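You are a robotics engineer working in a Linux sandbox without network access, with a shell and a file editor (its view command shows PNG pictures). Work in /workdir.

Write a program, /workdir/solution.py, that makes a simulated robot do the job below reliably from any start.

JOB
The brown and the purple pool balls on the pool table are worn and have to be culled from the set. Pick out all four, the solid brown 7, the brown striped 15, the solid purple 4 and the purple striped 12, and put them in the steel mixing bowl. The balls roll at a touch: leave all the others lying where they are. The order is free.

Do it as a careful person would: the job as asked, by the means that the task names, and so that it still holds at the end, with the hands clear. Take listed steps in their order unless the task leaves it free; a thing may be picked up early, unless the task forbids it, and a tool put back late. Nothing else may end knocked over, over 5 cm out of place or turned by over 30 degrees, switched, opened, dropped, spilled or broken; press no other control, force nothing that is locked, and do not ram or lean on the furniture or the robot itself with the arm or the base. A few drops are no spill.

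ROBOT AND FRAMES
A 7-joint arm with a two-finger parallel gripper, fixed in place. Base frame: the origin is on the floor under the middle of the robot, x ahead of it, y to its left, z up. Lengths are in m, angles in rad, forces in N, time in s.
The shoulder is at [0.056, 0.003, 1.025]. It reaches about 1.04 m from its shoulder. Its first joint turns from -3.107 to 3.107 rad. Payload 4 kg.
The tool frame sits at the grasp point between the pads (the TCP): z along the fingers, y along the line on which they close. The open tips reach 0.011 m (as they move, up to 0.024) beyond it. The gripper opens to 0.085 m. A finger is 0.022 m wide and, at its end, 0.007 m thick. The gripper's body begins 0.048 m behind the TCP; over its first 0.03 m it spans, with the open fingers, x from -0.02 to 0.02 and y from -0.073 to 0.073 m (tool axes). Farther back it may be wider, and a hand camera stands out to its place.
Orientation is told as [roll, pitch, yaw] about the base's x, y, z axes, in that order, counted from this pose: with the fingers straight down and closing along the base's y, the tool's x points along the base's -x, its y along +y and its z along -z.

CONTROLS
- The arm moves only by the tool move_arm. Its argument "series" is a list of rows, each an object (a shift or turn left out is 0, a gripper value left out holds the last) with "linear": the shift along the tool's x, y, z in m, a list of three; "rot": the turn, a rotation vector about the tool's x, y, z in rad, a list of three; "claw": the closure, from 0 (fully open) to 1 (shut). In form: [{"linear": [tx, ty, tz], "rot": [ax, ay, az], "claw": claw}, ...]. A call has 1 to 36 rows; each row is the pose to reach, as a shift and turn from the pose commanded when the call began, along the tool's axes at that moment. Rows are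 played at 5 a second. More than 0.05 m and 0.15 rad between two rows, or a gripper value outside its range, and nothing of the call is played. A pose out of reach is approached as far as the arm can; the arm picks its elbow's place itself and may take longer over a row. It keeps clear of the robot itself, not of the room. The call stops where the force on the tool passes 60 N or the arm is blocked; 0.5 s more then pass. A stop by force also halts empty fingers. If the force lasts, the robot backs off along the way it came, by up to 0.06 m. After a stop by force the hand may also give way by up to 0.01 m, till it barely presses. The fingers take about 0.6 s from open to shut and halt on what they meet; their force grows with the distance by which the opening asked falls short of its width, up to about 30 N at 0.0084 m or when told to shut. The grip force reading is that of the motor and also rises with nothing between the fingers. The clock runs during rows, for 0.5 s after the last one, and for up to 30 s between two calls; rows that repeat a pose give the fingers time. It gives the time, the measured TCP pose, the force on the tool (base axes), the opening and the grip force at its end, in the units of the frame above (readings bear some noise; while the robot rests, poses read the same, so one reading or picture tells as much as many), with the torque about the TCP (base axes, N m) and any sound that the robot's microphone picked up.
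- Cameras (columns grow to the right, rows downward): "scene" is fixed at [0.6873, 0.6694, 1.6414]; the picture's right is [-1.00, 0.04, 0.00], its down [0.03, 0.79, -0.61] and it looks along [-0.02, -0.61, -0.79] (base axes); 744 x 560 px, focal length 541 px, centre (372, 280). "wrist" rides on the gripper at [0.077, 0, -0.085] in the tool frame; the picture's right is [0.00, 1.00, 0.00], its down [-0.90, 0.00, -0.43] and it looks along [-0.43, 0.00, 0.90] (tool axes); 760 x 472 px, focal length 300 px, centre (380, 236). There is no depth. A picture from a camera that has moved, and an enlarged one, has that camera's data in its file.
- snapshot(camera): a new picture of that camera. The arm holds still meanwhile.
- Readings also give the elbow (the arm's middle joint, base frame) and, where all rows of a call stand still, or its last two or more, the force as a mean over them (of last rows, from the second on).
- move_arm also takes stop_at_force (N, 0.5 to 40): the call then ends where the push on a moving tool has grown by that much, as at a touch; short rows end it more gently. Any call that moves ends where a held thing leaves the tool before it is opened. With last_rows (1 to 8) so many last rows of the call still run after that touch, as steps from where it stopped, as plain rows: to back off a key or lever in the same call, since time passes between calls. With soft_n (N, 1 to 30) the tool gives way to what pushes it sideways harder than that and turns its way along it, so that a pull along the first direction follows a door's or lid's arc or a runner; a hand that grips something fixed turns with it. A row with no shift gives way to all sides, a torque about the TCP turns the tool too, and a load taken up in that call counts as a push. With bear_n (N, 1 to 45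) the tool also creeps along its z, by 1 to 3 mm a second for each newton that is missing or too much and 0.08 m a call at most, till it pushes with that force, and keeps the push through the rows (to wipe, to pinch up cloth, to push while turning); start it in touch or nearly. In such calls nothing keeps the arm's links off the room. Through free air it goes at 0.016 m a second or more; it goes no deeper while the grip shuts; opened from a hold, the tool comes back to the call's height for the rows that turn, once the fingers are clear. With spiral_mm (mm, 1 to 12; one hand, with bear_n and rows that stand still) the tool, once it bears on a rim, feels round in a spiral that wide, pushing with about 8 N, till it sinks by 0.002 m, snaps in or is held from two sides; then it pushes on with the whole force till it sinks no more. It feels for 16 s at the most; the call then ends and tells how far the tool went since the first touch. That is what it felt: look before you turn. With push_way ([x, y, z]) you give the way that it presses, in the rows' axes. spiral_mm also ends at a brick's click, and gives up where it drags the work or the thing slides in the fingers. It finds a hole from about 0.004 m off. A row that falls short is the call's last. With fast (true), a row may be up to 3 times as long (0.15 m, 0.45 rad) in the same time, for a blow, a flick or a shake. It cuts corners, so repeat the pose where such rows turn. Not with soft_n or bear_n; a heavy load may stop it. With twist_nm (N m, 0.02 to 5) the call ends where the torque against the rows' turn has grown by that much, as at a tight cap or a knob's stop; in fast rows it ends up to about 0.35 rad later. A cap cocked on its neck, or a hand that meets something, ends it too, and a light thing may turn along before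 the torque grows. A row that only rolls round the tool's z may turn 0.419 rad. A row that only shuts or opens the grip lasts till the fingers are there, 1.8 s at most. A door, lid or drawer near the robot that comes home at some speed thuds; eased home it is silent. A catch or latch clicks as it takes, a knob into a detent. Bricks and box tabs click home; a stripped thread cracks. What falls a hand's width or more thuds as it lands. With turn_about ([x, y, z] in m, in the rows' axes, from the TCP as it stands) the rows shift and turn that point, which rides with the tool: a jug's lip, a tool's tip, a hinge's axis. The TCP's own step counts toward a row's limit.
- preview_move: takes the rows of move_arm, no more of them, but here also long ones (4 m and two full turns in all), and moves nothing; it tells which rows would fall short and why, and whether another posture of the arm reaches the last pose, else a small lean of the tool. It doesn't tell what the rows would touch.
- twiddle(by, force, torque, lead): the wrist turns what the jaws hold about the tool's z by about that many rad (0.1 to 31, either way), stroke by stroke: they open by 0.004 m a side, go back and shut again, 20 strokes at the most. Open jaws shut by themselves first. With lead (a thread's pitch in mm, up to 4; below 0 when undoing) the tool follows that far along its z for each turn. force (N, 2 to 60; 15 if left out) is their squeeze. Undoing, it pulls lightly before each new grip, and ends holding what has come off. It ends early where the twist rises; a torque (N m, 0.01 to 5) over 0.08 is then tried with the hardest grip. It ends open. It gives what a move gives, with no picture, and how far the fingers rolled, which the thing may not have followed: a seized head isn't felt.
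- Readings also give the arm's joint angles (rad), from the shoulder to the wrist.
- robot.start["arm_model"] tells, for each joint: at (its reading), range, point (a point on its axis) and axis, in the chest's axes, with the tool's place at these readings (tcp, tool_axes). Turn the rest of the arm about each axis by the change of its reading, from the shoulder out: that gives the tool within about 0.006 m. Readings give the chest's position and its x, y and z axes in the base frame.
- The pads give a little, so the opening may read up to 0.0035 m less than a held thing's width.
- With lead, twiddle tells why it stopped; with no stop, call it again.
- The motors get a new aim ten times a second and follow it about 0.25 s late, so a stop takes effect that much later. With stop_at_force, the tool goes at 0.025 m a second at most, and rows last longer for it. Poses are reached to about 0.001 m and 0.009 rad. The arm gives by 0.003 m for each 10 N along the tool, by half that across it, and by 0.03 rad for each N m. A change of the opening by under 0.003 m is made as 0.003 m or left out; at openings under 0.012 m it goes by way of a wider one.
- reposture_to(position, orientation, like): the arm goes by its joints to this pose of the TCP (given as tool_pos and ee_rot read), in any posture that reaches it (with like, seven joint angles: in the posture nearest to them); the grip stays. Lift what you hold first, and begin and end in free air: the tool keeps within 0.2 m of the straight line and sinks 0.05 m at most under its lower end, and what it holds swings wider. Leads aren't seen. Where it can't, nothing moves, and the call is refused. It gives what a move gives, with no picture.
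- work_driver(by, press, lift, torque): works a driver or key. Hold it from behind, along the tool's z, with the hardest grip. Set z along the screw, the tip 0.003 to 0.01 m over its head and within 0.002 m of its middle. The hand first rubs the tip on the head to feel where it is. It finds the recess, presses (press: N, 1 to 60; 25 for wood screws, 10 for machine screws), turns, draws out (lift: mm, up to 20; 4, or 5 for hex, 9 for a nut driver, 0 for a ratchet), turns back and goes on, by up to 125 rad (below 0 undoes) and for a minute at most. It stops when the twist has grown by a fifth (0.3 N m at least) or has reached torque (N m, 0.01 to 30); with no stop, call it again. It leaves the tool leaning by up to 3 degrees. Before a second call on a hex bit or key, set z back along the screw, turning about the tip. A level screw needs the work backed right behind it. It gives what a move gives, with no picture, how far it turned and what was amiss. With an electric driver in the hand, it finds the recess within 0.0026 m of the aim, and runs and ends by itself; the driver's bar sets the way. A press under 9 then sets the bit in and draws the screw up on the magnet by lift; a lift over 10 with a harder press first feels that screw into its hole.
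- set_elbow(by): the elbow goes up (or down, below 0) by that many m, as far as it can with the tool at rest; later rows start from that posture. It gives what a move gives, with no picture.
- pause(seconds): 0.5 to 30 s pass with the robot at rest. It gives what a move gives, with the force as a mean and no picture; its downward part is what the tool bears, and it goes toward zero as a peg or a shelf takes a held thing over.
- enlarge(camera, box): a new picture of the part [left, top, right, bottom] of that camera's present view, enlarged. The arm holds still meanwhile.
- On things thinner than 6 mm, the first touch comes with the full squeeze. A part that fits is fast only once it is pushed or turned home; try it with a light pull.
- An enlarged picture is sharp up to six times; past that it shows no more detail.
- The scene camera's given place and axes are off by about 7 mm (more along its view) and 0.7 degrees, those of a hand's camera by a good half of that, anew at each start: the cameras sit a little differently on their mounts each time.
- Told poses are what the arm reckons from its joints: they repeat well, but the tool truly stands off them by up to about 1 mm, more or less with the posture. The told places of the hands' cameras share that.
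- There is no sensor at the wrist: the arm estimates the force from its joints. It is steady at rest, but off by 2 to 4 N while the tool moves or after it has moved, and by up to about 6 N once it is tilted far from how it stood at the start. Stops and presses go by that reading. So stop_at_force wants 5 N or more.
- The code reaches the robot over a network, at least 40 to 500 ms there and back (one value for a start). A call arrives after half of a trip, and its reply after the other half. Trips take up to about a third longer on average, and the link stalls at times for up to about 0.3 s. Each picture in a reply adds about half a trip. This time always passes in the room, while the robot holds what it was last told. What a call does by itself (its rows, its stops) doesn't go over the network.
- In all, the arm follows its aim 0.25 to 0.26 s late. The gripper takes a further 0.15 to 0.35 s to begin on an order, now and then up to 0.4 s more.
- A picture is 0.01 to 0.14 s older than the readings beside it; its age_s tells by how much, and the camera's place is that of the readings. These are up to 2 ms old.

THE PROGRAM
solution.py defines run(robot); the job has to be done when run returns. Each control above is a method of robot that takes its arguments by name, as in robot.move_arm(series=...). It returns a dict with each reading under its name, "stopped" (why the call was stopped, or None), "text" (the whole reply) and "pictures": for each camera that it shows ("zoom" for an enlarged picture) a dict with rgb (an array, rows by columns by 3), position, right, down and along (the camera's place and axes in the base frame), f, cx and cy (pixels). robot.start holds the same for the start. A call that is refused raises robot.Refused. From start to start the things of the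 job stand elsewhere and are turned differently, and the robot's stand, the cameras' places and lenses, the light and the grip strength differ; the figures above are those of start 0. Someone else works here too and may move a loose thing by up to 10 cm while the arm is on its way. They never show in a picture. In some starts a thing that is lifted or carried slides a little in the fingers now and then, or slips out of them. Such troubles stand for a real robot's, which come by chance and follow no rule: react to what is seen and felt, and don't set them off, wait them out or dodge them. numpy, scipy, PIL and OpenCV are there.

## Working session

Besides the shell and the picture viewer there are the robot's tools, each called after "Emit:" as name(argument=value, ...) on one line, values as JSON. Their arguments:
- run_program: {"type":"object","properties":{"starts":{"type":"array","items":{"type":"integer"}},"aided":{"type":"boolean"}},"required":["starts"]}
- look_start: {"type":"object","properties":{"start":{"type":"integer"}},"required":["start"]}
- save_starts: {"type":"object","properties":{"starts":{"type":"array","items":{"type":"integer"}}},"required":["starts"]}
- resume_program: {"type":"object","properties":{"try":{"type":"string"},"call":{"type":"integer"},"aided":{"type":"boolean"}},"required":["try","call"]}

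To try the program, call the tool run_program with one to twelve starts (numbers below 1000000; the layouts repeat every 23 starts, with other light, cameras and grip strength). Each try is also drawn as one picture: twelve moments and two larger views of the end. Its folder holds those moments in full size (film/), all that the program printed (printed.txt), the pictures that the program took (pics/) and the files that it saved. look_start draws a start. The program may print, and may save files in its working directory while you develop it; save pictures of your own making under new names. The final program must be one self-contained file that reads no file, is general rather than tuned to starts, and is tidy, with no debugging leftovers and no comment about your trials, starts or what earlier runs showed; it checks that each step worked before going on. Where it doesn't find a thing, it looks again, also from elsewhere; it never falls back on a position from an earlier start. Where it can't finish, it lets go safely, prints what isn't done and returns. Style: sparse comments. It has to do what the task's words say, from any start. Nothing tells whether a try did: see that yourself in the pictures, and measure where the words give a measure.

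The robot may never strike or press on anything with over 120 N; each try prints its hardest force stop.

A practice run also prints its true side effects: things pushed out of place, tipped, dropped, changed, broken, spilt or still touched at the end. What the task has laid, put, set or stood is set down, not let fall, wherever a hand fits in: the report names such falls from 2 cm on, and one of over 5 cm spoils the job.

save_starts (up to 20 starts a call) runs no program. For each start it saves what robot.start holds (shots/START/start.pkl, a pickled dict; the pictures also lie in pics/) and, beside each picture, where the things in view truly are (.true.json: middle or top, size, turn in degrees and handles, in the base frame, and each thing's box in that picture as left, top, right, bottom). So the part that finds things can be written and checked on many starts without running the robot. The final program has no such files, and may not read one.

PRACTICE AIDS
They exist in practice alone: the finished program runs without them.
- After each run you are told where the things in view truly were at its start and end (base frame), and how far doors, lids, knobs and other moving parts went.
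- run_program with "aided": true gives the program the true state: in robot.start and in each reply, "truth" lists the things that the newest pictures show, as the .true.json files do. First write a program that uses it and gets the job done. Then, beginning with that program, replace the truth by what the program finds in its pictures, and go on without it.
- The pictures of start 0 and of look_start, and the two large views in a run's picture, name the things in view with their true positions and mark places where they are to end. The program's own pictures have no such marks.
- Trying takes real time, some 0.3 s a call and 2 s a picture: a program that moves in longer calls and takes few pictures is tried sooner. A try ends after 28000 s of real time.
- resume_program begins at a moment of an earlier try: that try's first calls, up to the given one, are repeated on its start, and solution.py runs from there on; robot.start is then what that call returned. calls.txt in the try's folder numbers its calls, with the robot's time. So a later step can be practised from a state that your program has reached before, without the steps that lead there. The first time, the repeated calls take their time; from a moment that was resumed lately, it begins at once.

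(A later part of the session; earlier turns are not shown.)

Emit:
run_program(starts=[212,213,214,215,216,217,218,219,220,221,222,223])

```text
start 212: the program ran to its end; ended at 276 s after 92 calls; force stops 0; side effects: none; picture: runs/017_start212/film.png
truly, at the start (base frame, m): pool ball middle [0.7, 0.013, 0.799], turned -70.0 degrees; mixing bowl top [0.775, 0.421, 0.774], turned 77.0 degrees; pool ball middle [0.765, -0.21, 0.799], turned -165.0 degrees; pool ball middle [0.958, -0.009, 0.799], turned 67.0 degrees; pool ball middle [0.989, 0.044, 0.799], turned -50.0 degrees
truly, at the end (base frame, m): pool ball middle [0.734, 0.433, 0.803], turned -64.0 degrees; mixing bowl top [0.775, 0.421, 0.774], turned 77.0 degrees; pool ball middle [0.759, 0.381, 0.803], turned -80.0 degrees; pool ball middle [0.81, 0.407, 0.803], turned 83.0 degrees; pool ball middle [0.784, 0.462, 0.803], turned 30.0 degrees; steel mixing bowl middle [0.775, 0.421, 0.832], turned 77.0 degrees
Done: both brown and both purple balls are in the bowl.

start 213: the program ran to its end; ended at 305 s after 96 calls; force stops 0; side effects: none; picture: runs/017_start213/film.png
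truly, at the start (base frame, m): pool ball middle [0.634, -0.033, 0.799], turned -134.0 degrees; mixing bowl top [0.587, 0.262, 0.774], turned 169.0 degrees; pool ball middle [0.688, -0.223, 0.799], turned -176.0 degrees; pool ball middle [0.908, -0.059, 0.799], turned 67.0 degrees; pool ball middle [0.939, -0.006, 0.799], turned -50.0 degrees
truly, at the end (base frame, m): pool ball middle [0.548, 0.278, 0.803], turned -142.0 degrees; mixing bowl top [0.587, 0.262, 0.774], turned 169.0 degrees; pool ball middle [0.569, 0.225, 0.803], turned -87.0 degrees; pool ball middle [0.599, 0.303, 0.803], turned 128.0 degrees; pool ball middle [0.625, 0.252, 0.803], turned -68.0 degrees; steel mixing bowl middle [0.587, 0.262, 0.832], turned 169.0 degrees
Done: both brown and both purple balls are in the bowl.

start 214: the program ran to its end; ended at 271 s after 97 calls; force stops 0; side effects: none; picture: runs/017_start214/film.png
truly, at the start (base frame, m): pool ball middle [0.474, 0.422, 0.799], turned 59.0 degrees; mixing bowl top [0.172, 0.605, 0.774], turned 15.0 degrees; pool ball middle [0.697, 0.397, 0.799], turned -38.0 degrees; pool ball middle [0.684, 0.601, 0.799], turned 112.0 degrees; pool ball middle [0.668, 0.66, 0.799], turned -5.0 degrees; steel mixing bowl middle [0.172, 0.605, 0.832], turned 15.0 degrees
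truly, at the end (base frame, m): pool ball middle [0.136, 0.58, 0.803], turned 53.0 degrees; mixing bowl top [0.172, 0.605, 0.774], turned 15.0 degrees; pool ball middle [0.192, 0.566, 0.803], turned 52.0 degrees; pool ball middle [0.144, 0.637, 0.803], turned 168.0 degrees; pool ball middle [0.199, 0.623, 0.803], turned -21.0 degrees; steel mixing bowl middle [0.172, 0.605, 0.832], turned 15.0 degrees
Done: both brown and both purple balls are in the bowl.

start 215: the program ran to its end; ended at 285 s after 94 calls; force stops 0; side effects: none; picture: runs/017_start215/film.png
truly, at the start (base frame, m): pool ball middle [0.623, -0.113, 0.799], turned -63.0 degrees; mixing bowl top [0.569, 0.147, 0.774], turned -42.0 degrees; pool ball middle [0.809, -0.266, 0.799], turned -101.0 degrees; pool ball middle [0.908, -0.109, 0.799], turned 67.0 degrees; pool ball middle [0.939, -0.056, 0.799], turned -50.0 degrees
truly, at the end (base frame, m): pool ball middle [0.547, 0.182, 0.803], turned -48.0 degrees; mixing bowl top [0.569, 0.147, 0.774], turned -42.0 degrees; pool ball middle [0.531, 0.127, 0.803], turned -38.0 degrees; pool ball middle [0.604, 0.173, 0.803], turned 76.0 degrees; pool ball middle [0.587, 0.117, 0.803], turned -111.0 degrees; steel mixing bowl middle [0.569, 0.147, 0.832], turned -42.0 degrees
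Done: both brown and both purple balls are in the bowl.

start 216: the program ran to its end; ended at 246 s after 96 calls; force stops 0; side effects: none; picture: runs/017_start216/film.png
truly, at the start (base frame, m): pool ball middle [0.753, 0.013, 0.799], turned 115.0 degrees; mixing bowl top [0.731, 0.393, 0.774], turned -100.0 degrees; pool ball middle [0.843, -0.225, 0.799], turned -19.0 degrees; pool ball middle [1.008, -0.009, 0.799], turned 67.0 degrees; pool ball middle [1.039, 0.044, 0.799], turned -50.0 degrees
truly, at the end (base frame, m): pool ball middle [0.692, 0.405, 0.803], turned 101.0 degrees; mixing bowl top [0.731, 0.393, 0.774], turned -100.0 degrees; pool ball middle [0.722, 0.352, 0.803], turned 67.0 degrees; pool ball middle [0.741, 0.435, 0.803], turned 112.0 degrees; pool ball middle [0.768, 0.385, 0.803], turned -66.0 degrees; steel mixing bowl middle [0.731, 0.393, 0.832], turned -100.0 degrees
Done: both brown and both purple balls are in the bowl.

start 217: the program ran to its end; ended at 269 s after 98 calls; force stops 0; side effects: none; picture: runs/017_start217/film.png
truly, at the start (base frame, m): pool ball middle [0.713, -0.014, 0.799], turned -28.0 degrees; mixing bowl top [0.748, 0.384, 0.774], turned -179.0 degrees; pool ball middle [0.848, -0.17, 0.799], turned -50.0 degrees; pool ball middle [0.908, -0.009, 0.799], turned 67.0 degrees; pool ball middle [0.939, 0.044, 0.799], turned -50.0 degrees
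truly, at the end (base frame, m): pool ball middle [0.706, 0.389, 0.803], turned -31.0 degrees; mixing bowl top [0.748, 0.384, 0.774], turned -179.0 degrees; pool ball middle [0.739, 0.342, 0.803], turned 31.0 degrees; pool ball middle [0.757, 0.419, 0.803], turned 135.0 degrees; pool ball middle [0.789, 0.37, 0.803], turned -69.0 degrees; steel mixing bowl middle [0.748, 0.384, 0.832], turned -179.0 degrees
Done: both brown and both purple balls are in the bowl.

start 218: the program ran to its end; ended at 266 s after 92 calls; force stops 0; side effects: none; picture: runs/017_start218/film.png
truly, at the start (base frame, m): pool ball middle [0.726, -0.08, 0.799], turned -8.0 degrees; mixing bowl top [0.837, 0.286, 0.774], turned 66.0 degrees; pool ball middle [0.865, -0.272, 0.799], turned -129.0 degrees; pool ball middle [0.958, -0.109, 0.799], turned 67.0 degrees; pool ball middle [0.989, -0.056, 0.799], turned -50.0 degrees
truly, at the end (base frame, m): pool ball middle [0.797, 0.3, 0.803], turned -22.0 degrees; mixing bowl top [0.837, 0.286, 0.774], turned 66.0 degrees; pool ball middle [0.818, 0.247, 0.803], turned -55.0 degrees; pool ball middle [0.873, 0.263, 0.803], turned 81.0 degrees; pool ball middle [0.851, 0.316, 0.803], turned -10.0 degrees; steel mixing bowl middle [0.837, 0.286, 0.832], turned 66.0 degrees
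Done: both brown and both purple balls are in the bowl.

start 219: the program ran to its end; ended at 275 s after 92 calls; force stops 0; side effects: none; picture: runs/017_start219/film.png
truly, at the start (base frame, m): pool ball middle [0.694, 0.095, 0.799], turned -169.0 degrees; mixing bowl top [0.651, 0.468, 0.774], turned -83.0 degrees; pool ball middle [0.83, -0.057, 0.799], turned 30.0 degrees; pool ball middle [0.909, 0.091, 0.799], turned 67.0 degrees; pool ball middle [0.939, 0.144, 0.799], turned -50.0 degrees
truly, at the end (base frame, m): pool ball middle [0.686, 0.466, 0.803], turned -22.0 degrees; mixing bowl top [0.651, 0.468, 0.774], turned -83.0 degrees; pool ball middle [0.608, 0.469, 0.803], turned 31.0 degrees; pool ball middle [0.645, 0.425, 0.803], turned 136.0 degrees; pool ball middle [0.65, 0.51, 0.803], turned 25.0 degrees; steel mixing bowl middle [0.651, 0.468, 0.832], turned -83.0 degrees
Done: both brown and both purple balls are in the bowl.

start 220: the program ran to its end; ended at 278 s after 92 calls; force stops 0; side effects: none; picture: runs/017_start220/film.png
truly, at the start (base frame, m): pool ball middle [0.589, 0.434, 0.799], turned 3.0 degrees; mixing bowl top [0.331, 0.726, 0.774], turned -37.0 degrees; pool ball middle [0.821, 0.403, 0.799], turned -81.0 degrees; pool ball middle [0.79, 0.636, 0.799], turned 112.0 degrees; pool ball middle [0.774, 0.695, 0.799], turned -5.0 degrees
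truly, at the end (base frame, m): pool ball middle [0.288, 0.722, 0.803], turned -30.0 degrees; mixing bowl top [0.331, 0.726, 0.774], turned -37.0 degrees; pool ball middle [0.331, 0.684, 0.803], turned 11.0 degrees; pool ball middle [0.364, 0.73, 0.803], turned 116.0 degrees; pool ball middle [0.322, 0.769, 0.803], turned 45.0 degrees; steel mixing bowl middle [0.331, 0.726, 0.832], turned -37.0 degrees
Done: both brown and both purple balls are in the bowl.

start 221: the program ran to its end; ended at 254 s after 96 calls; force stops 0; side effects: none; picture: runs/017_start221/film.png
truly, at the start (base frame, m): pool ball middle [0.72, 0.017, 0.799], turned -158.0 degrees; mixing bowl top [0.672, 0.285, 0.774], turned -64.0 degrees; pool ball middle [0.825, -0.096, 0.799], turned 163.0 degrees; pool ball middle [1.008, -0.009, 0.799], turned 67.0 degrees; pool ball middle [1.039, 0.044, 0.799], turned -50.0 degrees
truly, at the end (base frame, m): pool ball middle [0.632, 0.3, 0.803], turned -176.0 degrees; mixing bowl top [0.672, 0.285, 0.774], turned -64.0 degrees; pool ball middle [0.653, 0.246, 0.803], turned -115.0 degrees; pool ball middle [0.682, 0.327, 0.803], turned 123.0 degrees; pool ball middle [0.704, 0.274, 0.803], turned -66.0 degrees; steel mixing bowl middle [0.672, 0.285, 0.832], turned -64.0 degrees
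Done: both brown and both purple balls are in the bowl.

start 222: the program ran to its end; ended at 238 s after 92 calls; force stops 0; side effects: none; picture: runs/017_start222/film.png
truly, at the start (base frame, m): pool ball middle [0.397, -0.586, 0.799], turned 140.0 degrees; mixing bowl top [0.692, -0.261, 0.774], turned -49.0 degrees; pool ball middle [0.378, -0.749, 0.799], turned 28.0 degrees; pool ball middle [0.565, -0.79, 0.799], turned 22.0 degrees; pool ball middle [0.625, -0.774, 0.799], turned -95.0 degrees
truly, at the end (base frame, m): pool ball middle [0.675, -0.222, 0.803], turned 125.0 degrees; mixing bowl top [0.692, -0.262, 0.774], turned -49.0 degrees; pool ball middle [0.65, -0.273, 0.803], turned 126.0 degrees; pool ball middle [0.701, -0.3, 0.803], turned 11.0 degrees; pool ball middle [0.725, -0.249, 0.803], turned 7.0 degrees; steel mixing bowl middle [0.692, -0.262, 0.832], turned -49.0 degrees
Done: both brown and both purple balls are in the bowl.

start 223: the program ran to its end; ended at 280 s after 92 calls; force stops 0; side effects: none; picture: runs/017_start223/film.png
truly, at the start (base frame, m): pool ball middle [0.749, -0.036, 0.799], turned -60.0 degrees; mixing bowl top [0.627, 0.269, 0.774], turned 148.0 degrees; pool ball middle [0.85, -0.166, 0.799], turned 98.0 degrees; pool ball middle [0.958, -0.009, 0.799], turned 67.0 degrees; pool ball middle [0.989, 0.044, 0.799], turned -50.0 degrees
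truly, at the end (base frame, m): pool ball middle [0.588, 0.285, 0.803], turned -71.0 degrees; mixing bowl top [0.627, 0.269, 0.774], turned 148.0 degrees; pool ball middle [0.607, 0.231, 0.803], turned 176.0 degrees; pool ball middle [0.64, 0.309, 0.803], turned 119.0 degrees; pool ball middle [0.659, 0.255, 0.803], turned -76.0 degrees; steel mixing bowl middle [0.627, 0.269, 0.832], turned 148.0 degrees
Done: both brown and both purple balls are in the bowl.
```

```bash
cd /workdir && ls runs | tail -30 && wc -l solution.py && python3 -c "import ast;ast.parse(open('solution.py').read());print('ok')" && ls runs/017_start223 runs/017_start223/film && grep -n "truth\|open(\|pickle\|imwrite\|\.save(" solution.py
```

```text
015_start138
015_start139
015_start140
015_start141
015_start142
015_start143
016_start200
016_start201
016_start202
016_start203
016_start204
016_start205
016_start206
016_start207
016_start208
016_start209
016_start210
016_start211
017_start212
017_start213
017_start214
017_start215
017_start216
017_start217
017_start218
017_start219
017_start220
017_start221
017_start222
017_start223
1147 solution.py
ok
runs/017_start223:
calls.txt
film
film.png
pics
printed.txt
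solution.py

runs/017_start223/film:
00_0s.png
01_10s.png
02_22s.png
03_63s.png
04_86s.png
05_106s.png
06_137s.png
07_157s.png
08_177s.png
09_224s.png
10_251s.png
11_280s.png
```

```bash
cd /workdir && for d in runs/016_* runs/017_*; do cmp -s $d/solution.py solution.py && echo -n "same " || echo -n "DIFF($d) "; done; echo; for d in runs/016_* runs/017_*; do echo "== $d: $(tail -n 2 $d/printed.txt | tr '\n' '|' | cut -c1-200)"; done
python3 - <<'E'
import glob
from PIL import Image, ImageDraw
ds=sorted(glob.glob('runs/016_*')+glob.glob('runs/017_*'))
for d in ds[:1]+ds[-1:]:
    print(d, Image.open(d+'/film.png').size, Image.open(sorted(glob.glob(d+'/film/11_*'))[0]).size, sorted(glob.glob(d+'/pics/*.png'))[-6:])
E
```

```text
same same same same same same same same same same same same same same same same same same same same same same same same 
== runs/016_start200: Done: both brown and both purple balls are in the bowl.|
== runs/016_start201: Done: both brown and both purple balls are in the bowl.|
== runs/016_start202: Done: both brown and both purple balls are in the bowl.|
== runs/016_start203: Done: both brown and both purple balls are in the bowl.|
== runs/016_start204: Done: both brown and both purple balls are in the bowl.|
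== runs/016_start205: Done: both brown and both purple balls are in the bowl.|
== runs/016_start206: Done: both brown and both purple balls are in the bowl.|
== runs/016_start207: Done: both brown and both purple balls are in the bowl.|
== runs/016_start208: Done: both brown and both purple balls are in the bowl.|
== runs/016_start209: Done: both brown and both purple balls are in the bowl.|
== runs/016_start210: Done: both brown and both purple balls are in the bowl.|
== runs/016_start211: Done: both brown and both purple balls are in the bowl.|
== runs/017_start212: Done: both brown and both purple balls are in the bowl.|
== runs/017_start213: Done: both brown and both purple balls are in the bowl.|
== runs/017_start214: Done: both brown and both purple balls are in the bowl.|
== runs/017_start215: Done: both brown and both purple balls are in the bowl.|
== runs/017_start216: Done: both brown and both purple balls are in the bowl.|
== runs/017_start217: Done: both brown and both purple balls are in the bowl.|
== runs/017_start218: Done: both brown and both purple balls are in the bowl.|
== runs/017_start219: Done: both brown and both purple balls are in the bowl.|
== runs/017_start220: Done: both brown and both purple balls are in the bowl.|
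== runs/017_start221: Done: both brown and both purple balls are in the bowl.|
== runs/017_start222: Done: both brown and both purple balls are in the bowl.|
== runs/017_start223: Done: both brown and both purple balls are in the bowl.|
runs/016_start200 (1280, 1000) (640, 400) ['runs/016_start200/pics/095_wrist.png', 'runs/016_start200/pics/098_wrist.png', 'runs/016_start200/pics/100_wrist.png', 'runs/016_start200/pics/106_wrist.png', 'runs/016_start200/pics/108_wrist.png', 'runs/016_start200/pics/114_wrist.png']
runs/017_start223 (1280, 1000) (640, 400) ['runs/017_start223/pics/094_wrist.png', 'runs/017_start223/pics/097_wrist.png', 'runs/017_start223/pics/099_wrist.png', 'runs/017_start223/pics/105_wrist.png', 'runs/017_start223/pics/107_wrist.png', 'runs/017_start223/pics/113_wrist.png']
```

View /workdir/runs/017_start223/film.png

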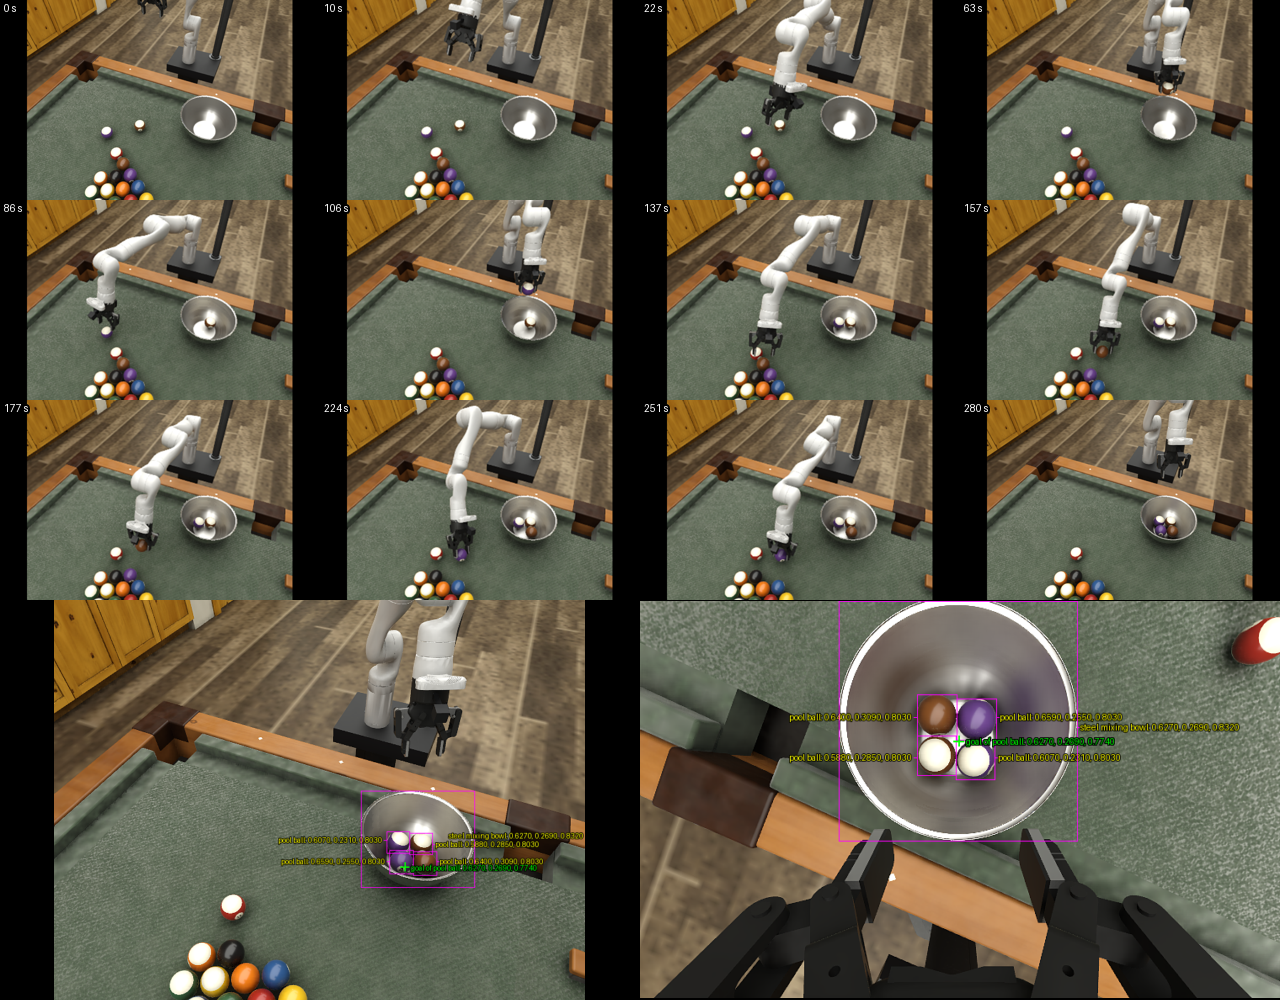

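```bash
cd /workdir && python3 - <<'E'
import glob
from PIL import Image, ImageDraw
ds=sorted(glob.glob('runs/016_*')+glob.glob('runs/017_*'))
W=260
M=Image.new('RGB',(6*W,4*W))
for i,d in enumerate(ds):
    im=Image.open(sorted(glob.glob(d+'/pics/*_wrist.png'))[-1]).convert('RGB')
    c=im.crop((260,40,500,280)).resize((W,W),Image.LANCZOS)
    ImageDraw.Draw(c).text((4,4),d[-3:],fill=(255,255,0))
    M.paste(c,((i%6)*W,(i//6)*W))
M.save('dev/end_montage.png')
E
```

```text
(no output)
```

View /workdir/dev/end_montage.png

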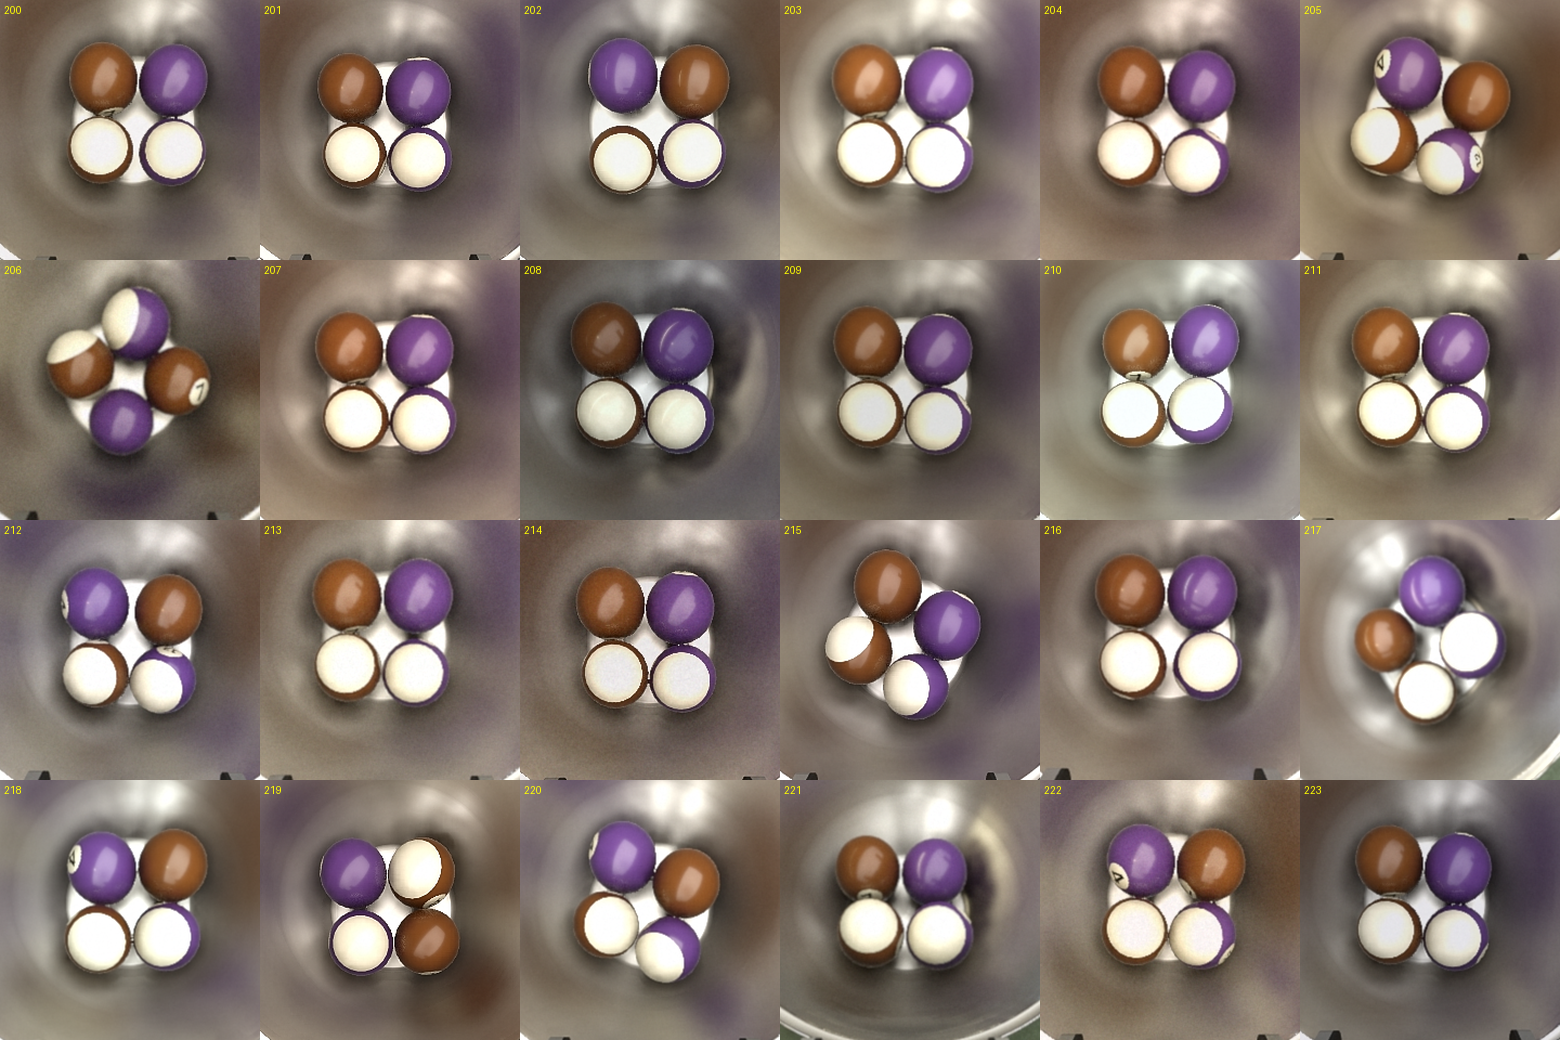

